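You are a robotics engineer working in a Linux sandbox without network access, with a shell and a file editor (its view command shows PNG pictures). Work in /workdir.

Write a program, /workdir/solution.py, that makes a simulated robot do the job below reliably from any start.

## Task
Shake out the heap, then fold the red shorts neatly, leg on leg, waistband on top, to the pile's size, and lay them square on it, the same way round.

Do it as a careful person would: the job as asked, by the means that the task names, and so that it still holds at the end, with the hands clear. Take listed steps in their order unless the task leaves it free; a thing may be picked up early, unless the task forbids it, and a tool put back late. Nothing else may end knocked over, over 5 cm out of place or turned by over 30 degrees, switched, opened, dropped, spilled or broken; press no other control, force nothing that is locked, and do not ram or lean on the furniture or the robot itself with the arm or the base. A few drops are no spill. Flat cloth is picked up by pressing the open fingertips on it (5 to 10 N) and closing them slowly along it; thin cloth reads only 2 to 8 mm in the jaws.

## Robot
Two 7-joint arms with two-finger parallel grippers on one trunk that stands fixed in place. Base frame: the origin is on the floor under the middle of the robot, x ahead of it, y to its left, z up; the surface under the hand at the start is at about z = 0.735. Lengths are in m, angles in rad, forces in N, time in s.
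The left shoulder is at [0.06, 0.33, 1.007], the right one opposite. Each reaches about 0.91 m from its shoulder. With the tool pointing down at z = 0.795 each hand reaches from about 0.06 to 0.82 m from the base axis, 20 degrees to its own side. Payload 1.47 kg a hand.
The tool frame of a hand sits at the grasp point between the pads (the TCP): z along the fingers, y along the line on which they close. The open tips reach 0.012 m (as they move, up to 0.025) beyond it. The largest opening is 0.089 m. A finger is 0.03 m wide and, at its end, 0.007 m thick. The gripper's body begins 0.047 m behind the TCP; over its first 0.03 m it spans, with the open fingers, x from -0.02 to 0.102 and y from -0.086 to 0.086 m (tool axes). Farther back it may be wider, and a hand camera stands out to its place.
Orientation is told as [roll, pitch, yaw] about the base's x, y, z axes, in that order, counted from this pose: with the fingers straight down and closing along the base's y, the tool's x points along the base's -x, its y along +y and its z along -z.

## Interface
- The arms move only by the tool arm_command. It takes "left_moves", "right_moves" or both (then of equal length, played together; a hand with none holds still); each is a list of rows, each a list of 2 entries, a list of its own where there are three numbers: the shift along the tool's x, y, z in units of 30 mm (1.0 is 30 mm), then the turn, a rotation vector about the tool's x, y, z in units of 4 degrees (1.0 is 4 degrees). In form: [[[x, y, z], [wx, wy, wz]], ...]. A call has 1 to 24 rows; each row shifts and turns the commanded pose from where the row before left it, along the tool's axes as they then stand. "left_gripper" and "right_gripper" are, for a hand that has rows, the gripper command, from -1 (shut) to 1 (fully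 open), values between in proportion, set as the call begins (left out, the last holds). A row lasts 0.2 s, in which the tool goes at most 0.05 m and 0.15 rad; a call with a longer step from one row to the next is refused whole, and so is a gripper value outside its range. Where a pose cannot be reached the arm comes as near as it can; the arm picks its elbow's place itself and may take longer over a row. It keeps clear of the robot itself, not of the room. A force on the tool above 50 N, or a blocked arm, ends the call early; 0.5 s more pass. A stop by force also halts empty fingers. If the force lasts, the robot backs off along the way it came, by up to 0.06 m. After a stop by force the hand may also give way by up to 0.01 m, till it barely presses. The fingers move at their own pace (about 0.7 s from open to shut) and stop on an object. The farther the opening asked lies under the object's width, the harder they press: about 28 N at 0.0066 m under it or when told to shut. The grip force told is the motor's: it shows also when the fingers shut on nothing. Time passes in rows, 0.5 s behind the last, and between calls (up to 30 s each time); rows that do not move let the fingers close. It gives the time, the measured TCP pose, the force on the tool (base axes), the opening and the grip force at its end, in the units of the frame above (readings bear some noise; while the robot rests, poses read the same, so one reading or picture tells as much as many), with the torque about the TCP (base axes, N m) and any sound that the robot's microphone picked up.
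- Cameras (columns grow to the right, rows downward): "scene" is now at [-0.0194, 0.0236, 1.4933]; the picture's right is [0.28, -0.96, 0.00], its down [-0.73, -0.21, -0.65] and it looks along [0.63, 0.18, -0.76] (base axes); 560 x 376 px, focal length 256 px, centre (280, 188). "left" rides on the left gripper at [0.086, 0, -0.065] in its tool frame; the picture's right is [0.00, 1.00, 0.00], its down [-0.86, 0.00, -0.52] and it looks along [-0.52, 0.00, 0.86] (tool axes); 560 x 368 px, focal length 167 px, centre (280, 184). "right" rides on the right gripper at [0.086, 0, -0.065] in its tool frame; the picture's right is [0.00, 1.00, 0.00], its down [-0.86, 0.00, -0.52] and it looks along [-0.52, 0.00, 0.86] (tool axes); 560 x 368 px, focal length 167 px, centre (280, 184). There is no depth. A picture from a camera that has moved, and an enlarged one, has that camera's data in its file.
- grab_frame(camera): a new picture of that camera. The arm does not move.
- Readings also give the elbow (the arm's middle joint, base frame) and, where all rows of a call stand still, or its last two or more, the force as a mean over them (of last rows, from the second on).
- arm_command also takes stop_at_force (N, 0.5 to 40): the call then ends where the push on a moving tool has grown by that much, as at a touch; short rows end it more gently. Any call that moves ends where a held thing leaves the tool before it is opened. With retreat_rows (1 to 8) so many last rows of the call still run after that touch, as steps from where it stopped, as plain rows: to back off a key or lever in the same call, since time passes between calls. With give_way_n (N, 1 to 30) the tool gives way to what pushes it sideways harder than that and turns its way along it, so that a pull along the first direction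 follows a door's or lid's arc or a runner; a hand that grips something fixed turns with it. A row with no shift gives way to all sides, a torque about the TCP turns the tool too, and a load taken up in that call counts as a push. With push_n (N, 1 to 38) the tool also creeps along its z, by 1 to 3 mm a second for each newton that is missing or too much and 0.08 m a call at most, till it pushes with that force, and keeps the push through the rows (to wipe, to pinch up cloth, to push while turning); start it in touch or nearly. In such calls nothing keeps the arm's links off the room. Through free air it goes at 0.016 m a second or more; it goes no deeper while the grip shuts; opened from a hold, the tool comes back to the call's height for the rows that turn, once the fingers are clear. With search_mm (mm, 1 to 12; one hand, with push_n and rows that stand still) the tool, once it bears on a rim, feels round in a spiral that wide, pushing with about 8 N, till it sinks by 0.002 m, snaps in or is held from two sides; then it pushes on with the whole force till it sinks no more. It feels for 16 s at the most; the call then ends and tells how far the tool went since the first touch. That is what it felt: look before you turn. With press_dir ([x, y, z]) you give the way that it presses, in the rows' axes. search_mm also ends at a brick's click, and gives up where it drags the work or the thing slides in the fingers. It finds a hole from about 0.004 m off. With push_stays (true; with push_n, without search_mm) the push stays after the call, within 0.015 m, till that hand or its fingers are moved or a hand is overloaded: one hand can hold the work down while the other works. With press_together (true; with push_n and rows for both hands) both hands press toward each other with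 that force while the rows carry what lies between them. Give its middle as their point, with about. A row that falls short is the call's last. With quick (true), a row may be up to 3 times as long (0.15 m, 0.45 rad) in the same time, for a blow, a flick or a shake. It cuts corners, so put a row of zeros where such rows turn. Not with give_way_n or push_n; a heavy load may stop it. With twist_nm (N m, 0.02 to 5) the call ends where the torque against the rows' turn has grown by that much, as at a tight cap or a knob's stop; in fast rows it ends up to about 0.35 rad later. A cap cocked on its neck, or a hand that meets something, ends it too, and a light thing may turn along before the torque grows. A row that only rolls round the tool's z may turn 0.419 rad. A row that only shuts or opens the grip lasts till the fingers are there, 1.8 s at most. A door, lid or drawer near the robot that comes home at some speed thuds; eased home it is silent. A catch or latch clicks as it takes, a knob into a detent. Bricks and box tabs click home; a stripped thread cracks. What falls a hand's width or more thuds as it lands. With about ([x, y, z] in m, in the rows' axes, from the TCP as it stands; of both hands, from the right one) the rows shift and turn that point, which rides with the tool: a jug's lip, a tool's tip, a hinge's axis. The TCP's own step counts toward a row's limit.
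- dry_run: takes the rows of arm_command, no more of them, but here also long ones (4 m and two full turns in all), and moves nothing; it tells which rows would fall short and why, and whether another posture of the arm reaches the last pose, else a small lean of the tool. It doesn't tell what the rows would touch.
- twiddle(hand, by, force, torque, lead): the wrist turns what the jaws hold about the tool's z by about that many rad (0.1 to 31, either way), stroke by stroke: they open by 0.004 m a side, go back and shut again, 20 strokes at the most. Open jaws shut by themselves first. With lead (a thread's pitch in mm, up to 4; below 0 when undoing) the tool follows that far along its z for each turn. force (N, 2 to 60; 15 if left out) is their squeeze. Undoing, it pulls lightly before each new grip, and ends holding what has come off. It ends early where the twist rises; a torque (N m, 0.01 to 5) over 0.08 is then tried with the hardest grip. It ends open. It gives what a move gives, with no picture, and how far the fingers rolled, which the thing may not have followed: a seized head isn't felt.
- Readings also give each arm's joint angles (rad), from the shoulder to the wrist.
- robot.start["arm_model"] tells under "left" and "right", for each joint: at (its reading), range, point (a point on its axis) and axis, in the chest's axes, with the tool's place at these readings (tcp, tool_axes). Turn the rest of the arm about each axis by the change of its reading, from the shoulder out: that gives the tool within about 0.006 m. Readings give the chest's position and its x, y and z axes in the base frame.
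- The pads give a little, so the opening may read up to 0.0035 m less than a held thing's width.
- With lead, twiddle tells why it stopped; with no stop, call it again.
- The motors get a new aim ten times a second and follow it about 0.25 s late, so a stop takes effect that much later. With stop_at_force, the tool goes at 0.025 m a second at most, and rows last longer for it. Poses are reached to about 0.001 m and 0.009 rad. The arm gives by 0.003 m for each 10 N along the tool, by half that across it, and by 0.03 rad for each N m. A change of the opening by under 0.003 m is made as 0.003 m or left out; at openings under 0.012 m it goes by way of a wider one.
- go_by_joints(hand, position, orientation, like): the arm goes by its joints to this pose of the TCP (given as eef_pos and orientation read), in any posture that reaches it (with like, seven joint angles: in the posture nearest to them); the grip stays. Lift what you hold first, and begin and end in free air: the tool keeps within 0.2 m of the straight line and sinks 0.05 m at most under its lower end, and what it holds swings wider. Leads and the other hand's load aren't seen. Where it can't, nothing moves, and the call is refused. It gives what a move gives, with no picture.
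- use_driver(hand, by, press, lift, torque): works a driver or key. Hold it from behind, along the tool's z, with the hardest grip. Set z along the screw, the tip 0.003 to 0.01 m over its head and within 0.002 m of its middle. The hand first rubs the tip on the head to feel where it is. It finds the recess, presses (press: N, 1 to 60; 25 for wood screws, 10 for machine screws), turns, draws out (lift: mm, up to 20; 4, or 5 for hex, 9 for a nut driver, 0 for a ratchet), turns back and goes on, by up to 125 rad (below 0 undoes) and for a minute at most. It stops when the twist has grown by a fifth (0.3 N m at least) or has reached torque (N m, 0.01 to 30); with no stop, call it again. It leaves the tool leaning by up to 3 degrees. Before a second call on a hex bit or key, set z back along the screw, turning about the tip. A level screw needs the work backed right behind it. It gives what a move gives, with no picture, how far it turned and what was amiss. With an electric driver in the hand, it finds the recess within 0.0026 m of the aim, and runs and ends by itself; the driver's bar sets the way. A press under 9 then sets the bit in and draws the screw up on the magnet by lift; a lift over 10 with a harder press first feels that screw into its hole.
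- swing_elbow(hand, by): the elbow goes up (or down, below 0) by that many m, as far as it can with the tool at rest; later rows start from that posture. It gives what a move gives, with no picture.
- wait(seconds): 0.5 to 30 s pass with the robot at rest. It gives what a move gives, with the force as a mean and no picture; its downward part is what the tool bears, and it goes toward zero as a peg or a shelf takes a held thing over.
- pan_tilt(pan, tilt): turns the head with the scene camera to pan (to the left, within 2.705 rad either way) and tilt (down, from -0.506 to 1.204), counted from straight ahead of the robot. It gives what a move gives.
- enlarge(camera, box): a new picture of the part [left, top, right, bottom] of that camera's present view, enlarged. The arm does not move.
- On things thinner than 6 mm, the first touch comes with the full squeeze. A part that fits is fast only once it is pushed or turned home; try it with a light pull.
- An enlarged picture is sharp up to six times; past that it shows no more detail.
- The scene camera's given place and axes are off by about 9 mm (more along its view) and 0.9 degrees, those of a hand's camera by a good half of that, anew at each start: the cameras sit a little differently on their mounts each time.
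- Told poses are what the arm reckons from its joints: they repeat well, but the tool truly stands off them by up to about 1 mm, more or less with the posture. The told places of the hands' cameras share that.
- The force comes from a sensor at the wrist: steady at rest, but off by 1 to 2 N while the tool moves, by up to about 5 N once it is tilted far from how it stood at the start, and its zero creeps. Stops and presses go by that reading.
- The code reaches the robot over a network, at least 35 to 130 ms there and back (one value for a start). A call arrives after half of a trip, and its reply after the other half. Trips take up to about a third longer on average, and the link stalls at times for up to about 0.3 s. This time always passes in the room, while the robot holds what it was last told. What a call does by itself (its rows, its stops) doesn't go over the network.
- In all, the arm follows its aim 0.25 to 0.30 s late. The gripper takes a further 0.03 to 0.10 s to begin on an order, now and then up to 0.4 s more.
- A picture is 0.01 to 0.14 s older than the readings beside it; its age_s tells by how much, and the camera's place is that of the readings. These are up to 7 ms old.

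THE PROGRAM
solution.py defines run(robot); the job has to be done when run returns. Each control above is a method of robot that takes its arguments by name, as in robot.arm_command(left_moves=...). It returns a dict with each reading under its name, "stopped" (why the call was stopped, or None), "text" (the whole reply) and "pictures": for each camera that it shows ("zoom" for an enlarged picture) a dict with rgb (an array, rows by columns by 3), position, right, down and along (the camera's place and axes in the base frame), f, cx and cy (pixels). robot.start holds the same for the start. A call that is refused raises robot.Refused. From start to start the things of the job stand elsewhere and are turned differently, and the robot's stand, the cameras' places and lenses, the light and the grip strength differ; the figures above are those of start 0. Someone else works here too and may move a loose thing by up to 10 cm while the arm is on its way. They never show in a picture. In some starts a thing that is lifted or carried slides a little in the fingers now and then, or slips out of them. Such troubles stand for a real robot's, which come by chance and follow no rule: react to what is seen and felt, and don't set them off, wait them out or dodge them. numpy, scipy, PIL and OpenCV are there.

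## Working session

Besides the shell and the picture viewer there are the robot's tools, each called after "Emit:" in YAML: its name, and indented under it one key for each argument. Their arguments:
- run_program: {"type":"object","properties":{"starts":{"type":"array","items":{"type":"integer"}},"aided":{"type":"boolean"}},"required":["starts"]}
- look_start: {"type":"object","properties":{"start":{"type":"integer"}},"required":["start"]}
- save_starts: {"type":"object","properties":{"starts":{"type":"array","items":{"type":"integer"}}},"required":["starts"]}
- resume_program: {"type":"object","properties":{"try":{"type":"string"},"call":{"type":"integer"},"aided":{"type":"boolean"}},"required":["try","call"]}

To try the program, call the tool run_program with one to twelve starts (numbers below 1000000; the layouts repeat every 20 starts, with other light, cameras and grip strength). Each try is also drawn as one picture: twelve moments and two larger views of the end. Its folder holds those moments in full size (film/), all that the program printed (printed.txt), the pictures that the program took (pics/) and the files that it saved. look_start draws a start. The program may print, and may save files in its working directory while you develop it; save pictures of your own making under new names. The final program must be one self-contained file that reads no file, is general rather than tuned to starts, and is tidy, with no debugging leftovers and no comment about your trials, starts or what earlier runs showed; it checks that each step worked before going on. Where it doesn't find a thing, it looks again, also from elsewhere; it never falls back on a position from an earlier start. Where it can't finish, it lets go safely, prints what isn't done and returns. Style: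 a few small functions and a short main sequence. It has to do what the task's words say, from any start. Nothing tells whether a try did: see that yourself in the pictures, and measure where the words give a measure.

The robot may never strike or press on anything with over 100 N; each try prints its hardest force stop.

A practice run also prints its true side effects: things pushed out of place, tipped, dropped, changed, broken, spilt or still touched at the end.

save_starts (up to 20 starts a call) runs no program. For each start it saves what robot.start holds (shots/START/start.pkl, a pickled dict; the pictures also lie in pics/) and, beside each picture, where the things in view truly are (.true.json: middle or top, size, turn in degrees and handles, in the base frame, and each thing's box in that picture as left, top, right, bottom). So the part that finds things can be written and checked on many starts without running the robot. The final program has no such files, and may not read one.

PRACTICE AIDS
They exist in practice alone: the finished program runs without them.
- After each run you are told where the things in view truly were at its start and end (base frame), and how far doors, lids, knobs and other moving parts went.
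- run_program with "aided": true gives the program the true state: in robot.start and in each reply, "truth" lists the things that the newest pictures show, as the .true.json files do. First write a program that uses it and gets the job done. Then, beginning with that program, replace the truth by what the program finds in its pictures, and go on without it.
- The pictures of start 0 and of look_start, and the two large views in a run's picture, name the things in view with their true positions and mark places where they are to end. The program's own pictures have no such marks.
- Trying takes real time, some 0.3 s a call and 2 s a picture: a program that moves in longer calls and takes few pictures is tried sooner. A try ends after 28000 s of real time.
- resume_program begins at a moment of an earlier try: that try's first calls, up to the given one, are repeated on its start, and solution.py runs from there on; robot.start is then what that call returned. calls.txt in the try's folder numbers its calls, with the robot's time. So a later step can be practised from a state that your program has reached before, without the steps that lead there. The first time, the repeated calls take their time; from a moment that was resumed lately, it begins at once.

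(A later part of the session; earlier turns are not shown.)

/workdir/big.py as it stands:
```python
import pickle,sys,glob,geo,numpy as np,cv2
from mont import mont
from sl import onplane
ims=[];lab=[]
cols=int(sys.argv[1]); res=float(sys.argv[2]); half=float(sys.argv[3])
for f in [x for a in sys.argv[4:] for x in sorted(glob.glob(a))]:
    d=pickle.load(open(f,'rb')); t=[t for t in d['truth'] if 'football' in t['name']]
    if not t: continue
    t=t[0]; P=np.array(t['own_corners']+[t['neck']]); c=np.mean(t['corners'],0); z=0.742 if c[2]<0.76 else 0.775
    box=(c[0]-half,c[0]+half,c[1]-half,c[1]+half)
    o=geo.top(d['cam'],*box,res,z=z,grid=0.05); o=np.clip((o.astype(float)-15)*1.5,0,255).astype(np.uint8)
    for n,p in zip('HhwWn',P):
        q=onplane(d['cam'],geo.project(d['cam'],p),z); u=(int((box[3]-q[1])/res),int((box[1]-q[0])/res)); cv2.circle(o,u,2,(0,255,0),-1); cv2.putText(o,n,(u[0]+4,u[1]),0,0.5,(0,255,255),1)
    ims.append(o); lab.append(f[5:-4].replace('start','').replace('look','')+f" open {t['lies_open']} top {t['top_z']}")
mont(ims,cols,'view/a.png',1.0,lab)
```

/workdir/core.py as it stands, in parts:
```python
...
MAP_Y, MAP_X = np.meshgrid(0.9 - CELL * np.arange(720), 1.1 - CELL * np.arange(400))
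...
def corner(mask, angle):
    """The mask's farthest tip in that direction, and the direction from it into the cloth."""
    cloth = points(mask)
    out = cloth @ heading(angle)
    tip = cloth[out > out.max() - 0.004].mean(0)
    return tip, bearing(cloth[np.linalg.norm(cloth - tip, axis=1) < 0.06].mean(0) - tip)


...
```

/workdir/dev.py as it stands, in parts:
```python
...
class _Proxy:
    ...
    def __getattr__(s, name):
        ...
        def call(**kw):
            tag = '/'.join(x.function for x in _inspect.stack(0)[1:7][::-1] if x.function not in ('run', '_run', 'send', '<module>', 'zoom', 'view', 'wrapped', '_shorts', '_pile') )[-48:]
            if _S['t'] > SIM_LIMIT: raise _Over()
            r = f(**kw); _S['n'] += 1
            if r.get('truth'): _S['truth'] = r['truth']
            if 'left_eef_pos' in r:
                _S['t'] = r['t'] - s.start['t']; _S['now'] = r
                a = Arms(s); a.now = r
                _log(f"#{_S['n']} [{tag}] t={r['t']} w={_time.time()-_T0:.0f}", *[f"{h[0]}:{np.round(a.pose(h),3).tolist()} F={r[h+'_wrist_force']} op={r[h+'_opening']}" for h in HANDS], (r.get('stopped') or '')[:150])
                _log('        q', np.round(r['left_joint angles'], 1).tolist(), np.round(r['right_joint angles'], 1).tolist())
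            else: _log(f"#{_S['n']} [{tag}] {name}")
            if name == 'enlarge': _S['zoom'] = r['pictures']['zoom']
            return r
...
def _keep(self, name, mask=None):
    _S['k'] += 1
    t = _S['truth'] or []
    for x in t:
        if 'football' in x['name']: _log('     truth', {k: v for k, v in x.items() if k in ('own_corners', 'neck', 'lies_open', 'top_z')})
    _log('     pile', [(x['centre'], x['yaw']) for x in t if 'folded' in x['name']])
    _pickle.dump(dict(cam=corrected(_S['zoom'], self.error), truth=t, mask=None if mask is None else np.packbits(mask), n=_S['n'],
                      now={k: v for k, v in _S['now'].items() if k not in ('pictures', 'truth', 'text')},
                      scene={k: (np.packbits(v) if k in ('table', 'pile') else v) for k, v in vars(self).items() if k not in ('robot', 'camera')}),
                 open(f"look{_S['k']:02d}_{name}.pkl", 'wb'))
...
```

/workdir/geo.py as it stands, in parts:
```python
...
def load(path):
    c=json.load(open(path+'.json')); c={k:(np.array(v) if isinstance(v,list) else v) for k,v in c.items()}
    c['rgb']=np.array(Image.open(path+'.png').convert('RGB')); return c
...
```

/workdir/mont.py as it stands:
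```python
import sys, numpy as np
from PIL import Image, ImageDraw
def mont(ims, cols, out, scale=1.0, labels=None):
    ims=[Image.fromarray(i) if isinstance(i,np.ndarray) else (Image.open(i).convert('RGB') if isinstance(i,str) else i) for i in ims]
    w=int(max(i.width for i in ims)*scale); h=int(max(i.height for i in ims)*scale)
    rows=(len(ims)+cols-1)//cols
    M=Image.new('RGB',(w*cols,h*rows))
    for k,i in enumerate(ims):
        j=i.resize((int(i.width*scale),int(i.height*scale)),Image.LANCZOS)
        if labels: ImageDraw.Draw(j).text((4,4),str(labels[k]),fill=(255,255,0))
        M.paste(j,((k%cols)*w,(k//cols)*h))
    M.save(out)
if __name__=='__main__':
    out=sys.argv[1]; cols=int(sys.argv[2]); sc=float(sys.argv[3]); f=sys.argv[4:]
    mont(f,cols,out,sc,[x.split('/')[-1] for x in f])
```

View /workdir/view/a.png

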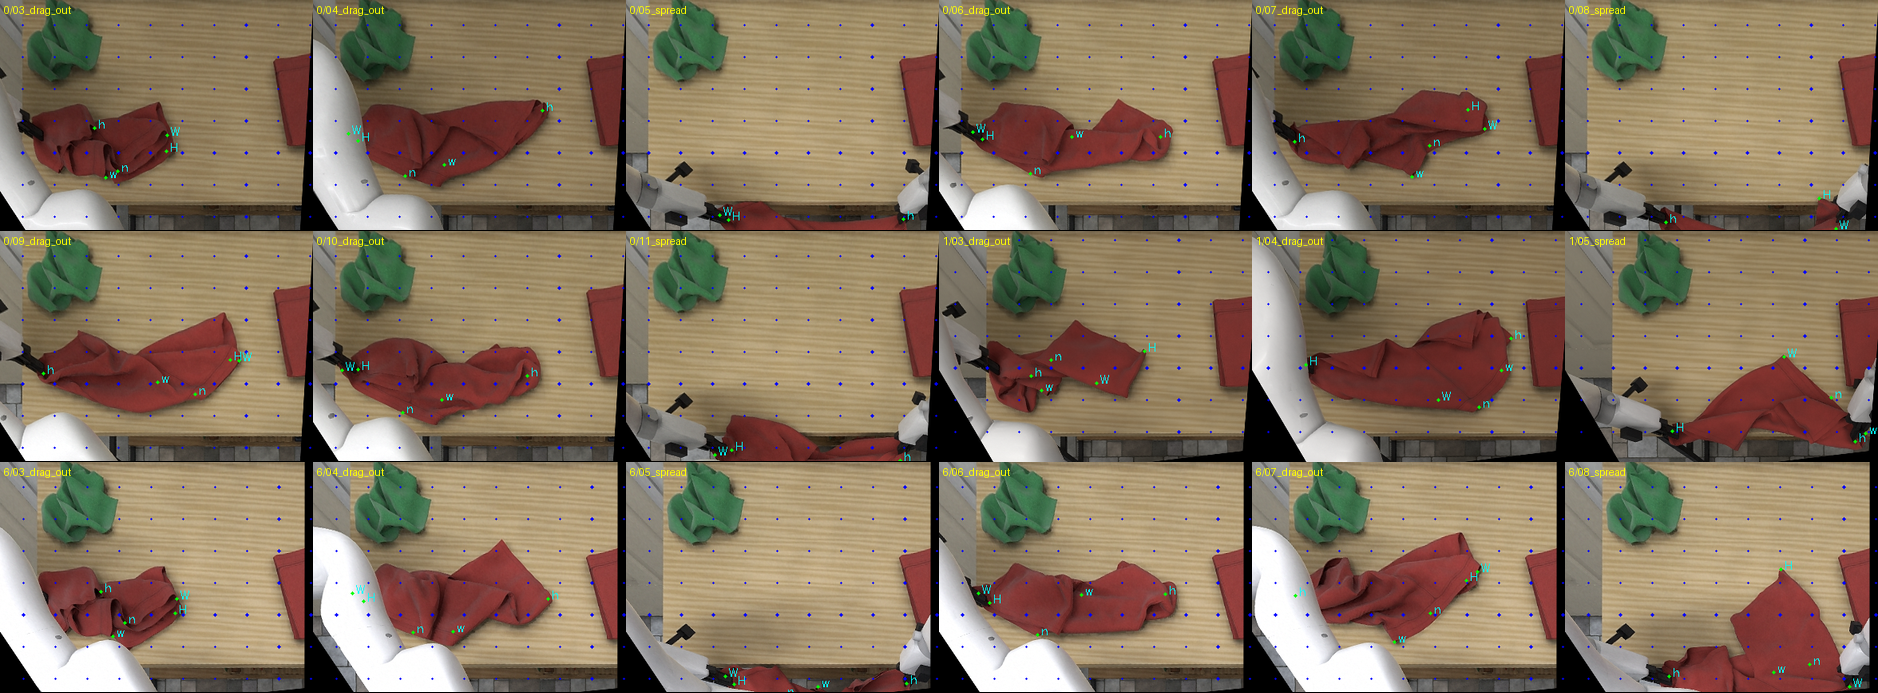

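```bash
cd /workdir && python3 sl.py 7 0.68 'runs/011_start2/look*' 'runs/011_start3/look*' 'runs/011_start4/look0[1-7]*' 'runs/011_start5/look*' && cp view/a.png view/b.png && python3 sl.py 7 0.68 'runs/011_start7/look*' 'runs/011_start8/look*' 'runs/011_start9/look*' && cp view/a.png view/c.png && python3 sl.py 7 0.68 'runs/011_start14/look*' 'runs/011_start16/look*'
```

```text
(no output)
```

View /workdir/view/b.png

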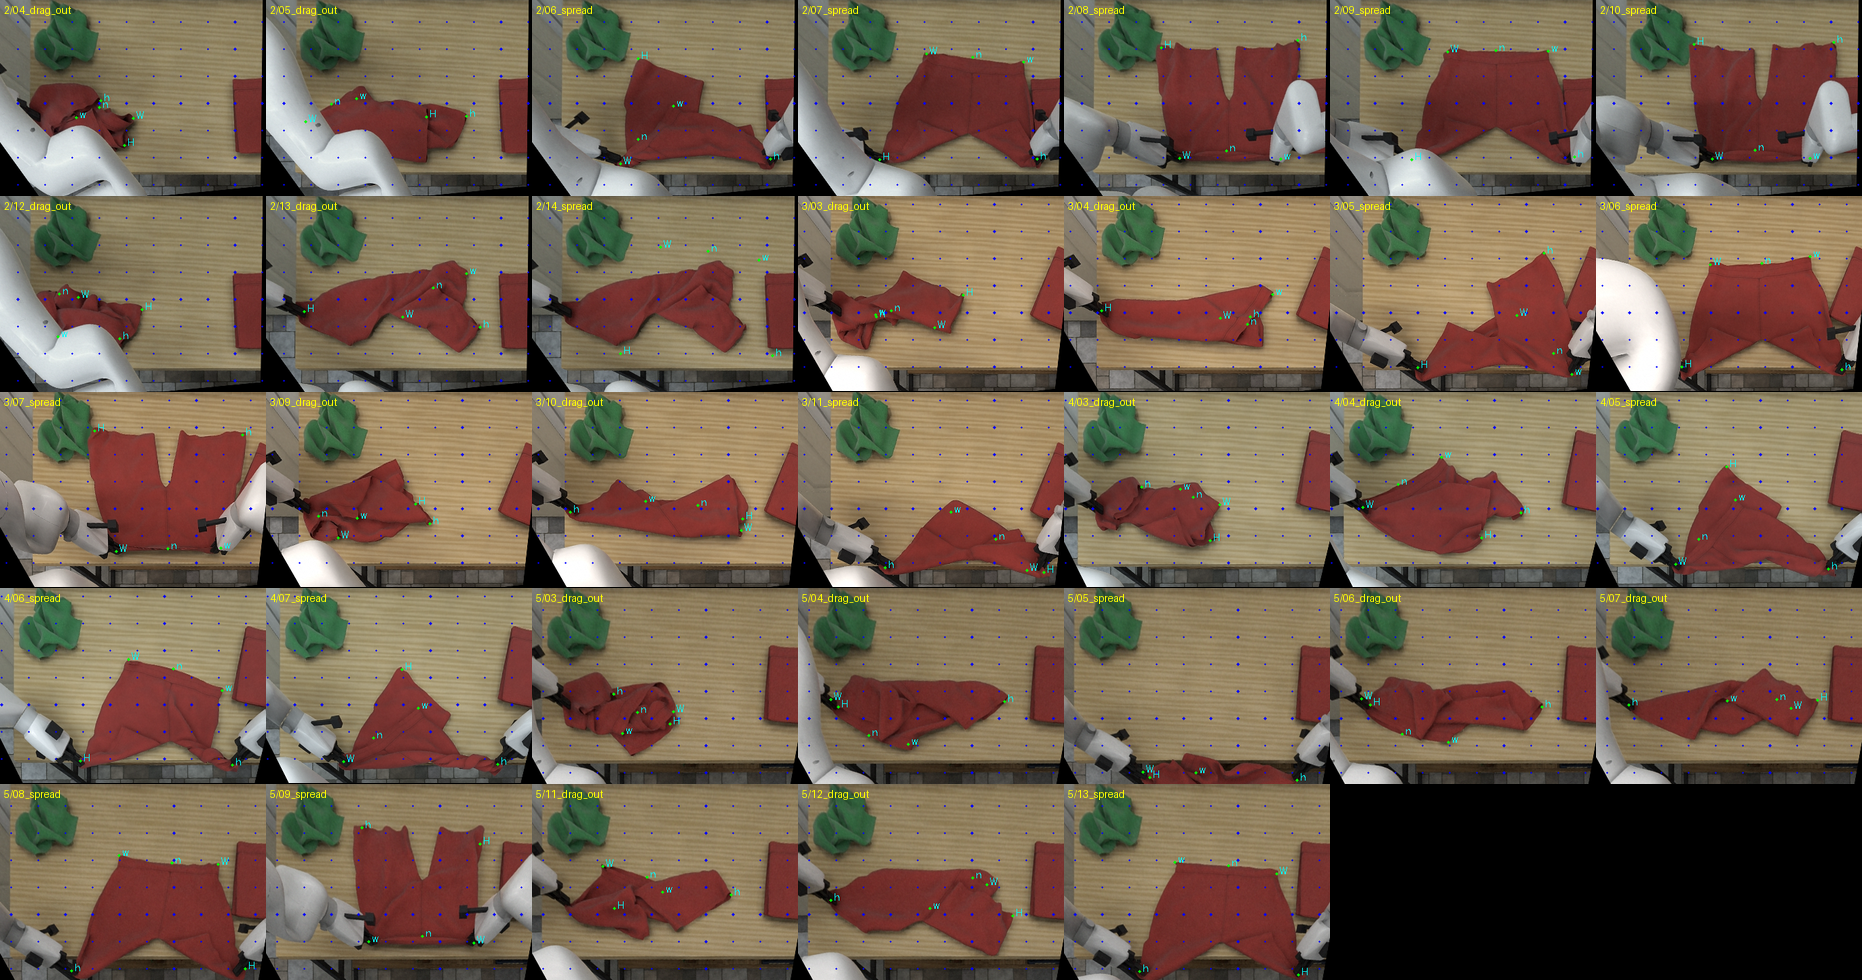

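View /workdir/view/c.png

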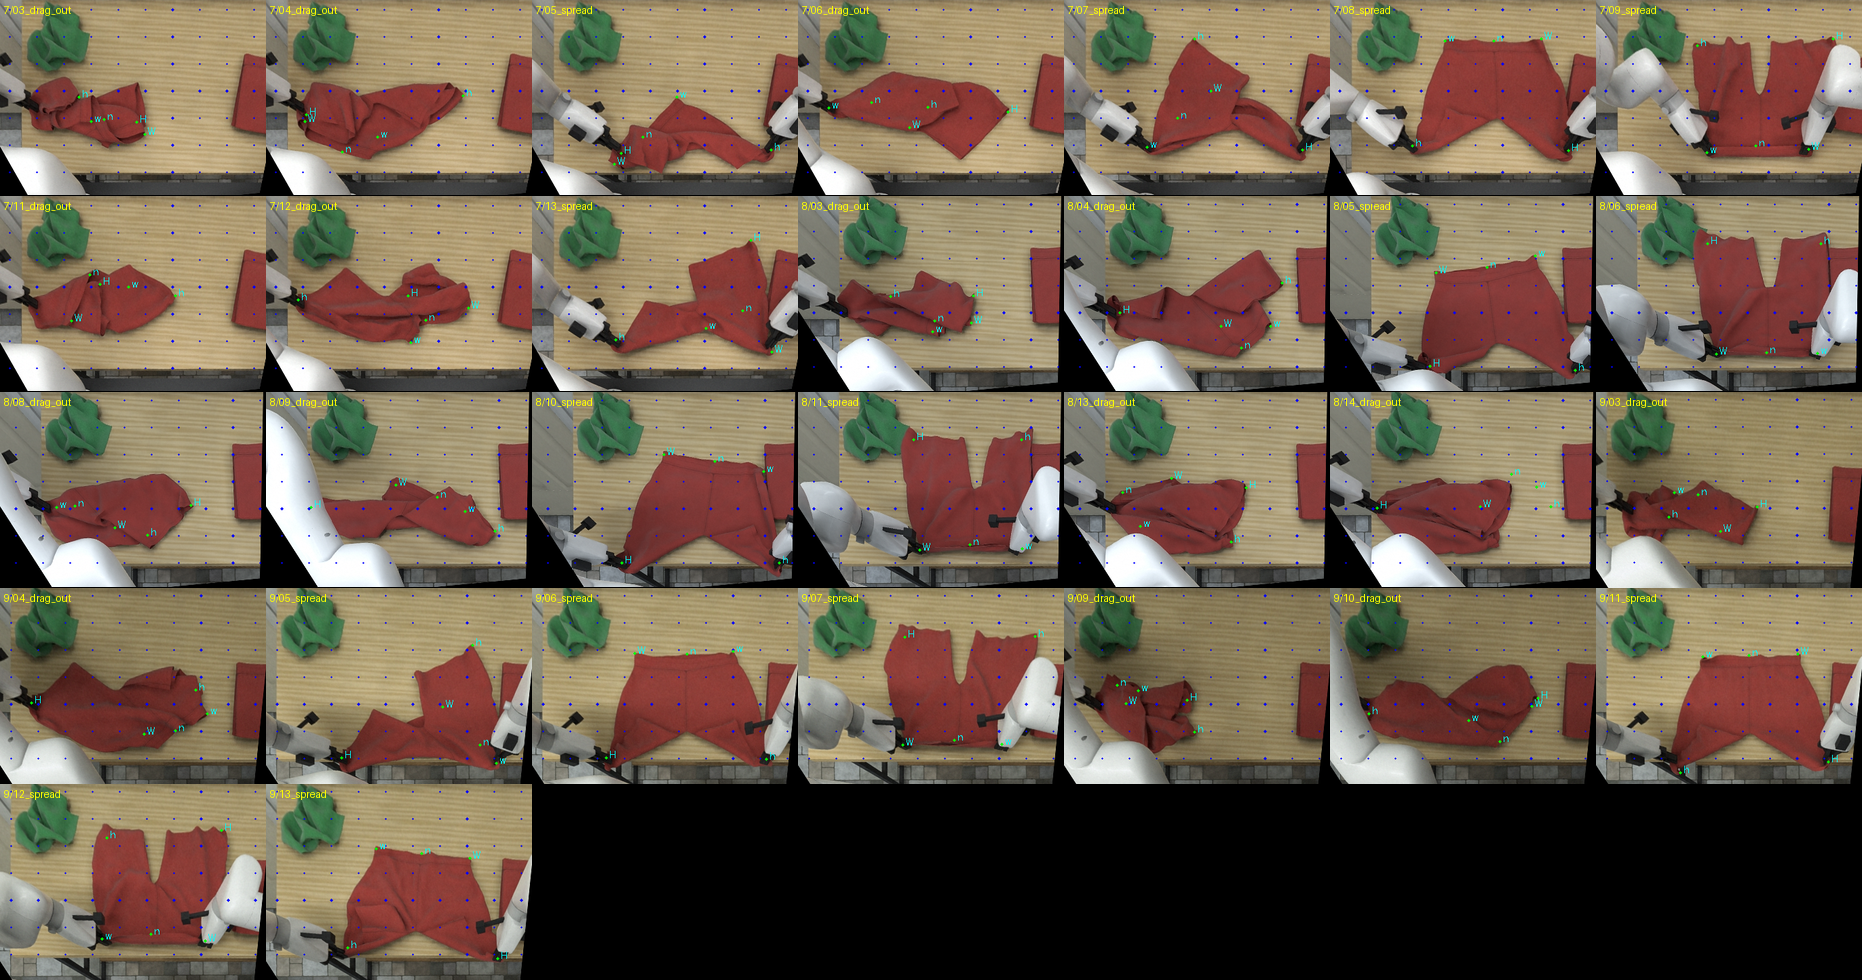

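View /workdir/view/a.png

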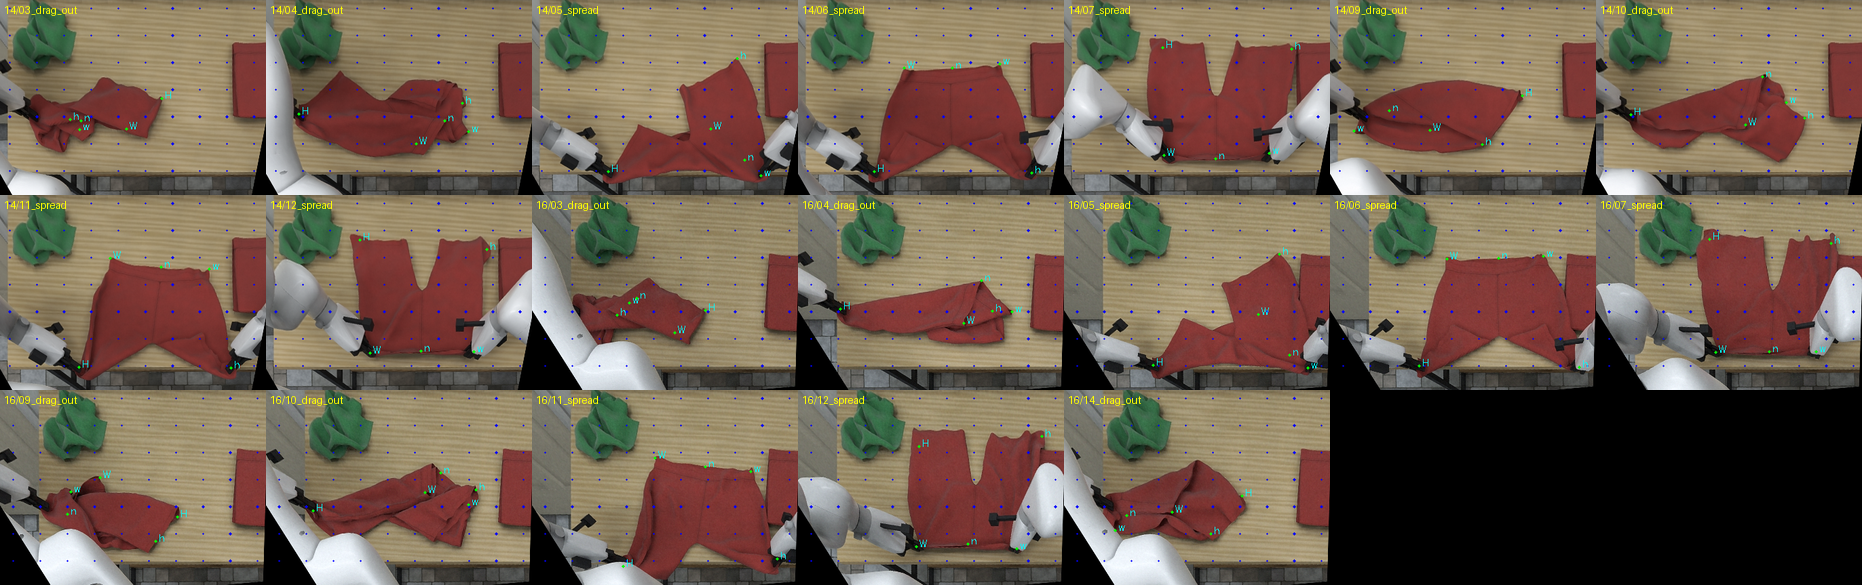

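```bash
cd /workdir && python3 big.py 4 0.0014 0.33 runs/011_start2/look08* runs/011_start2/look10* runs/011_start3/look07* runs/011_start5/look09* runs/011_start7/look09* runs/011_start8/look06* runs/011_start8/look11* runs/011_start9/look07* runs/011_start14/look07* runs/011_start14/look12* runs/011_start16/look07* runs/011_start16/look12*
```

```text
(no output)
```

View /workdir/view/a.png

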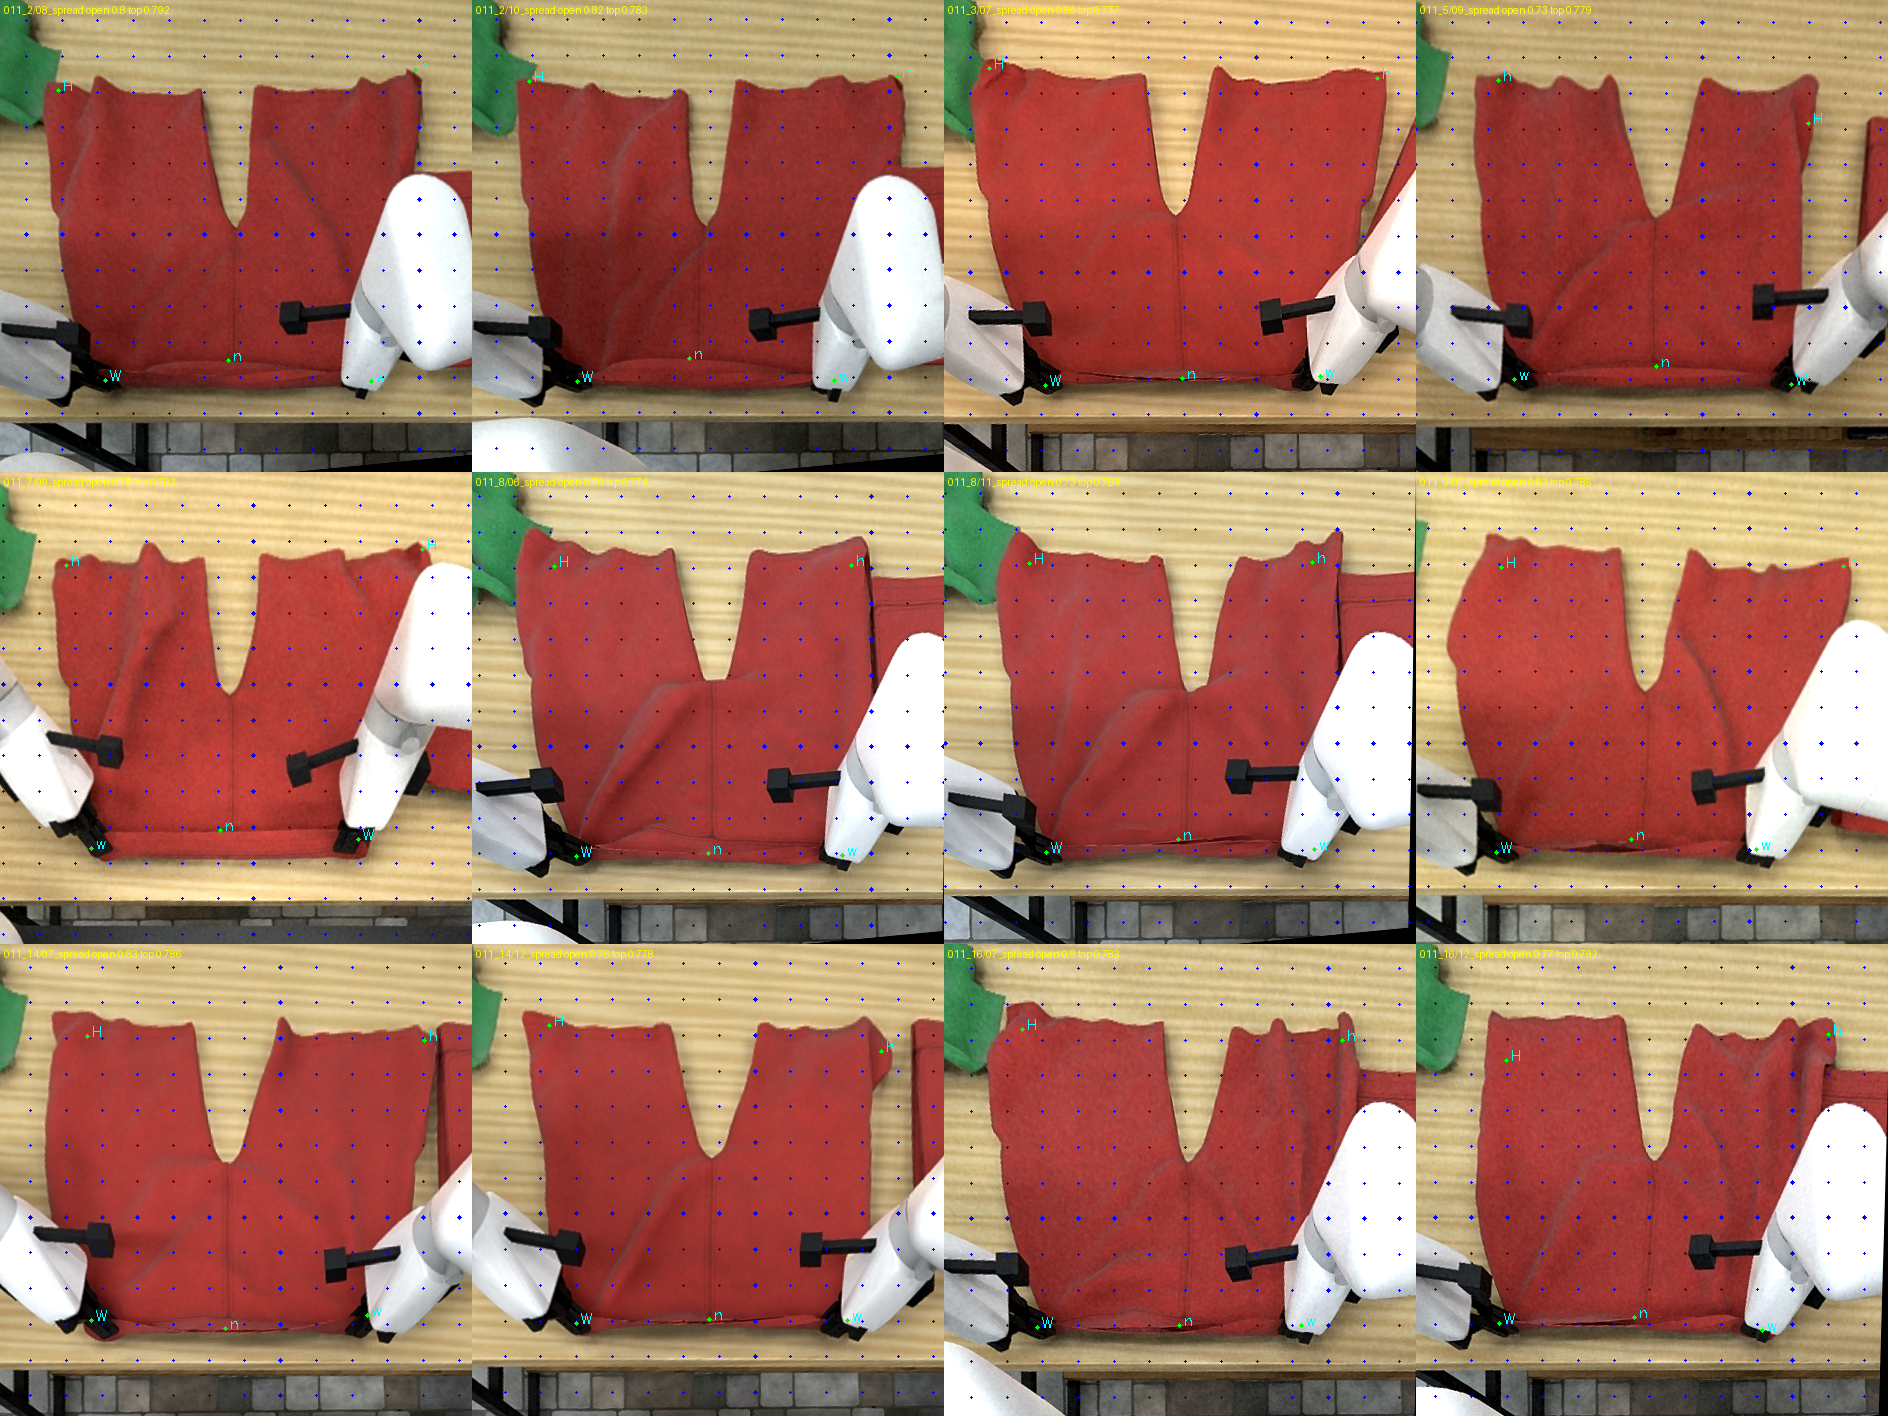

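```bash
cd /workdir && cat > t_far.py <<'EOF'
import glob,pickle,sys,numpy as np,core as C
for f in sorted(glob.glob(sys.argv[1]+'/look*_spread.pkl')):
    d=pickle.load(open(f,'rb'))
    if d['mask'] is None: continue
    m=np.unpackbits(d['mask']).reshape(C.MAP_X.shape); l,r=np.array(d['now']['left_eef_pos']),np.array(d['now']['right_eef_pos']); mid=(l+r)/2
    t=[t for t in d['truth'] if 'football' in t['name']][0]; P=np.array(t['own_corners'])
    who=lambda p,rad=0.05:''.join(n for n,q in zip('HhwW',P) if np.linalg.norm(q[:2]-p[:2])<rad) or '?'
    a,b=C.corner(m,0.6)[0],C.corner(m,-0.6)[0]; tip=C.corner(m,0)[0]
    print(f[5:-11].replace('start','').replace('look',''),f'hold {who(l):2}{who(r):2} w={np.linalg.norm(l-r):.2f} area={m.sum()*C.CELL**2:.3f} tips {who(a):2}{who(b):2} depth {a[0]-mid[0]:.2f} {b[0]-mid[0]:.2f} dist {np.linalg.norm(a-b):.2f} | tip {who(tip):2} {tip[0]-mid[0]:.2f} y {tip[1]-mid[1]:.2f}')
EOF
python3 t_far.py 'runs/011*' | sort -k3,4
```

```text
011_9/11 hold ? H  w=0.55 area=0.168 tips w W  depth 0.38 0.39 dist 0.35 | tip ?  0.40 y 0.01
011_14/06 hold H h  w=0.56 area=0.167 tips W w  depth 0.39 0.40 dist 0.35 | tip w  0.40 y -0.14
011_14/11 hold H h  w=0.55 area=0.162 tips W w  depth 0.42 0.37 dist 0.36 | tip W  0.42 y 0.16
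011_16/06 hold H h  w=0.55 area=0.166 tips W w  depth 0.42 0.42 dist 0.35 | tip w  0.43 y -0.14
011_16/11 hold H h  w=0.55 area=0.156 tips W w  depth 0.40 0.35 dist 0.35 | tip W  0.40 y 0.16
011_2/07 hold H h  w=0.56 area=0.161 tips W w  depth 0.40 0.37 dist 0.36 | tip W  0.40 y 0.12
011_2/09 hold H h  w=0.57 area=0.163 tips W w  depth 0.42 0.41 dist 0.35 | tip W  0.42 y 0.15
011_3/06 hold H h  w=0.56 area=0.169 tips W w  depth 0.40 0.42 dist 0.36 | tip w  0.42 y -0.16
011_4/06 hold H h  w=0.55 area=0.131 tips W w  depth 0.38 0.28 dist 0.36 | tip W  0.38 y 0.09
011_7/05 hold H h  w=0.55 area=0.078 tips ? h  depth 0.09 -0.00 dist 0.53 | tip w  0.19 y 0.06
011_8/05 hold H h  w=0.55 area=0.169 tips W w  depth 0.37 0.43 dist 0.37 | tip w  0.43 y -0.12
011_8/10 hold H h  w=0.55 area=0.164 tips W w  depth 0.43 0.37 dist 0.34 | tip W  0.43 y 0.13
011_9/06 hold H h  w=0.56 area=0.168 tips W w  depth 0.40 0.40 dist 0.36 | tip ?  0.40 y -0.07
011_1/05 hold H hw w=0.55 area=0.079 tips ? W  depth 0.17 0.25 dist 0.19 | tip W  0.26 y -0.06
011_14/05 hold H w  w=0.55 area=0.133 tips ? h  depth 0.33 0.43 dist 0.22 | tip h  0.43 y -0.18
011_16/05 hold H w  w=0.55 area=0.129 tips ? h  depth 0.32 0.42 dist 0.23 | tip h  0.43 y -0.16
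011_3/05 hold H w  w=0.55 area=0.134 tips ? h  depth 0.33 0.44 dist 0.23 | tip h  0.44 y -0.17
011_9/05 hold H w  w=0.55 area=0.135 tips ? h  depth 0.34 0.43 dist 0.23 | tip h  0.43 y -0.18
011_0/11 hold HWh  w=0.55 area=0.010 tips ? ?  depth 0.12 0.07 dist 0.20 | tip ?  0.12 y 0.24
011_2/06 hold W h  w=0.55 area=0.121 tips H ?  depth 0.38 0.30 dist 0.24 | tip H  0.38 y 0.20
011_4/05 hold W h  w=0.55 area=0.111 tips H H  depth 0.37 0.37 dist 0.02 | tip H  0.37 y 0.10
011_4/07 hold W h  w=0.55 area=0.089 tips H H  depth 0.35 0.35 dist 0.02 | tip H  0.35 y 0.09
011_14/07 hold W w  w=0.36 area=0.184 tips H h  depth 0.44 0.42 dist 0.51 | tip H  0.44 y 0.23
011_14/12 hold W w  w=0.36 area=0.168 tips H h  depth 0.44 0.42 dist 0.48 | tip H  0.44 y 0.24
011_16/07 hold W w  w=0.35 area=0.172 tips H h  depth 0.46 0.44 dist 0.47 | tip H  0.46 y 0.20
011_16/12 hold W w  w=0.35 area=0.163 tips ? h  depth 0.44 0.43 dist 0.47 | tip ?  0.44 y 0.08
011_2/08 hold W w  w=0.35 area=0.170 tips H h  depth 0.42 0.43 dist 0.51 | tip h  0.43 y -0.24
011_2/10 hold W w  w=0.34 area=0.172 tips H h  depth 0.42 0.43 dist 0.52 | tip ?  0.43 y -0.21
011_3/07 hold W w  w=0.36 area=0.197 tips H h  depth 0.45 0.44 dist 0.55 | tip H  0.46 y 0.26
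011_8/06 hold W w  w=0.36 area=0.174 tips ? h  depth 0.46 0.44 dist 0.46 | tip ?  0.46 y 0.24
011_8/11 hold W w  w=0.34 area=0.162 tips H ?  depth 0.45 0.45 dist 0.45 | tip ?  0.45 y -0.01
011_9/07 hold W w  w=0.34 area=0.173 tips H h  depth 0.45 0.42 dist 0.50 | tip H  0.45 y 0.19
011_5/08 hold h H  w=0.59 area=0.161 tips w W  depth 0.43 0.40 dist 0.36 | tip w  0.43 y 0.12
011_5/13 hold h H  w=0.56 area=0.157 tips w W  depth 0.41 0.38 dist 0.36 | tip w  0.41 y 0.15
011_7/08 hold h H  w=0.55 area=0.175 tips w W  depth 0.41 0.40 dist 0.35 | tip ?  0.41 y 0.04
011_9/13 hold h H  w=0.55 area=0.160 tips w W  depth 0.41 0.37 dist 0.34 | tip w  0.41 y 0.16
011_3/11 hold h HW w=0.55 area=0.077 tips w ?  depth 0.24 0.14 dist 0.27 | tip w  0.25 y 0.03
011_6/08 hold h W  w=0.55 area=0.077 tips H H  depth 0.35 0.35 dist 0.02 | tip H  0.35 y -0.06
011_7/13 hold h W  w=0.55 area=0.120 tips ? H  depth 0.30 0.38 dist 0.24 | tip H  0.39 y -0.21
011_7/07 hold w H  w=0.55 area=0.120 tips h ?  depth 0.40 0.33 dist 0.14 | tip h  0.41 y 0.12
011_5/09 hold w W  w=0.36 area=0.166 tips h ?  depth 0.43 0.43 dist 0.46 | tip h  0.44 y 0.21
011_7/09 hold w W  w=0.34 area=0.159 tips h H  depth 0.40 0.41 dist 0.51 | tip ?  0.42 y -0.02
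011_9/12 hold w W  w=0.35 area=0.168 tips h H  depth 0.44 0.41 dist 0.44 | tip h  0.44 y 0.18
```

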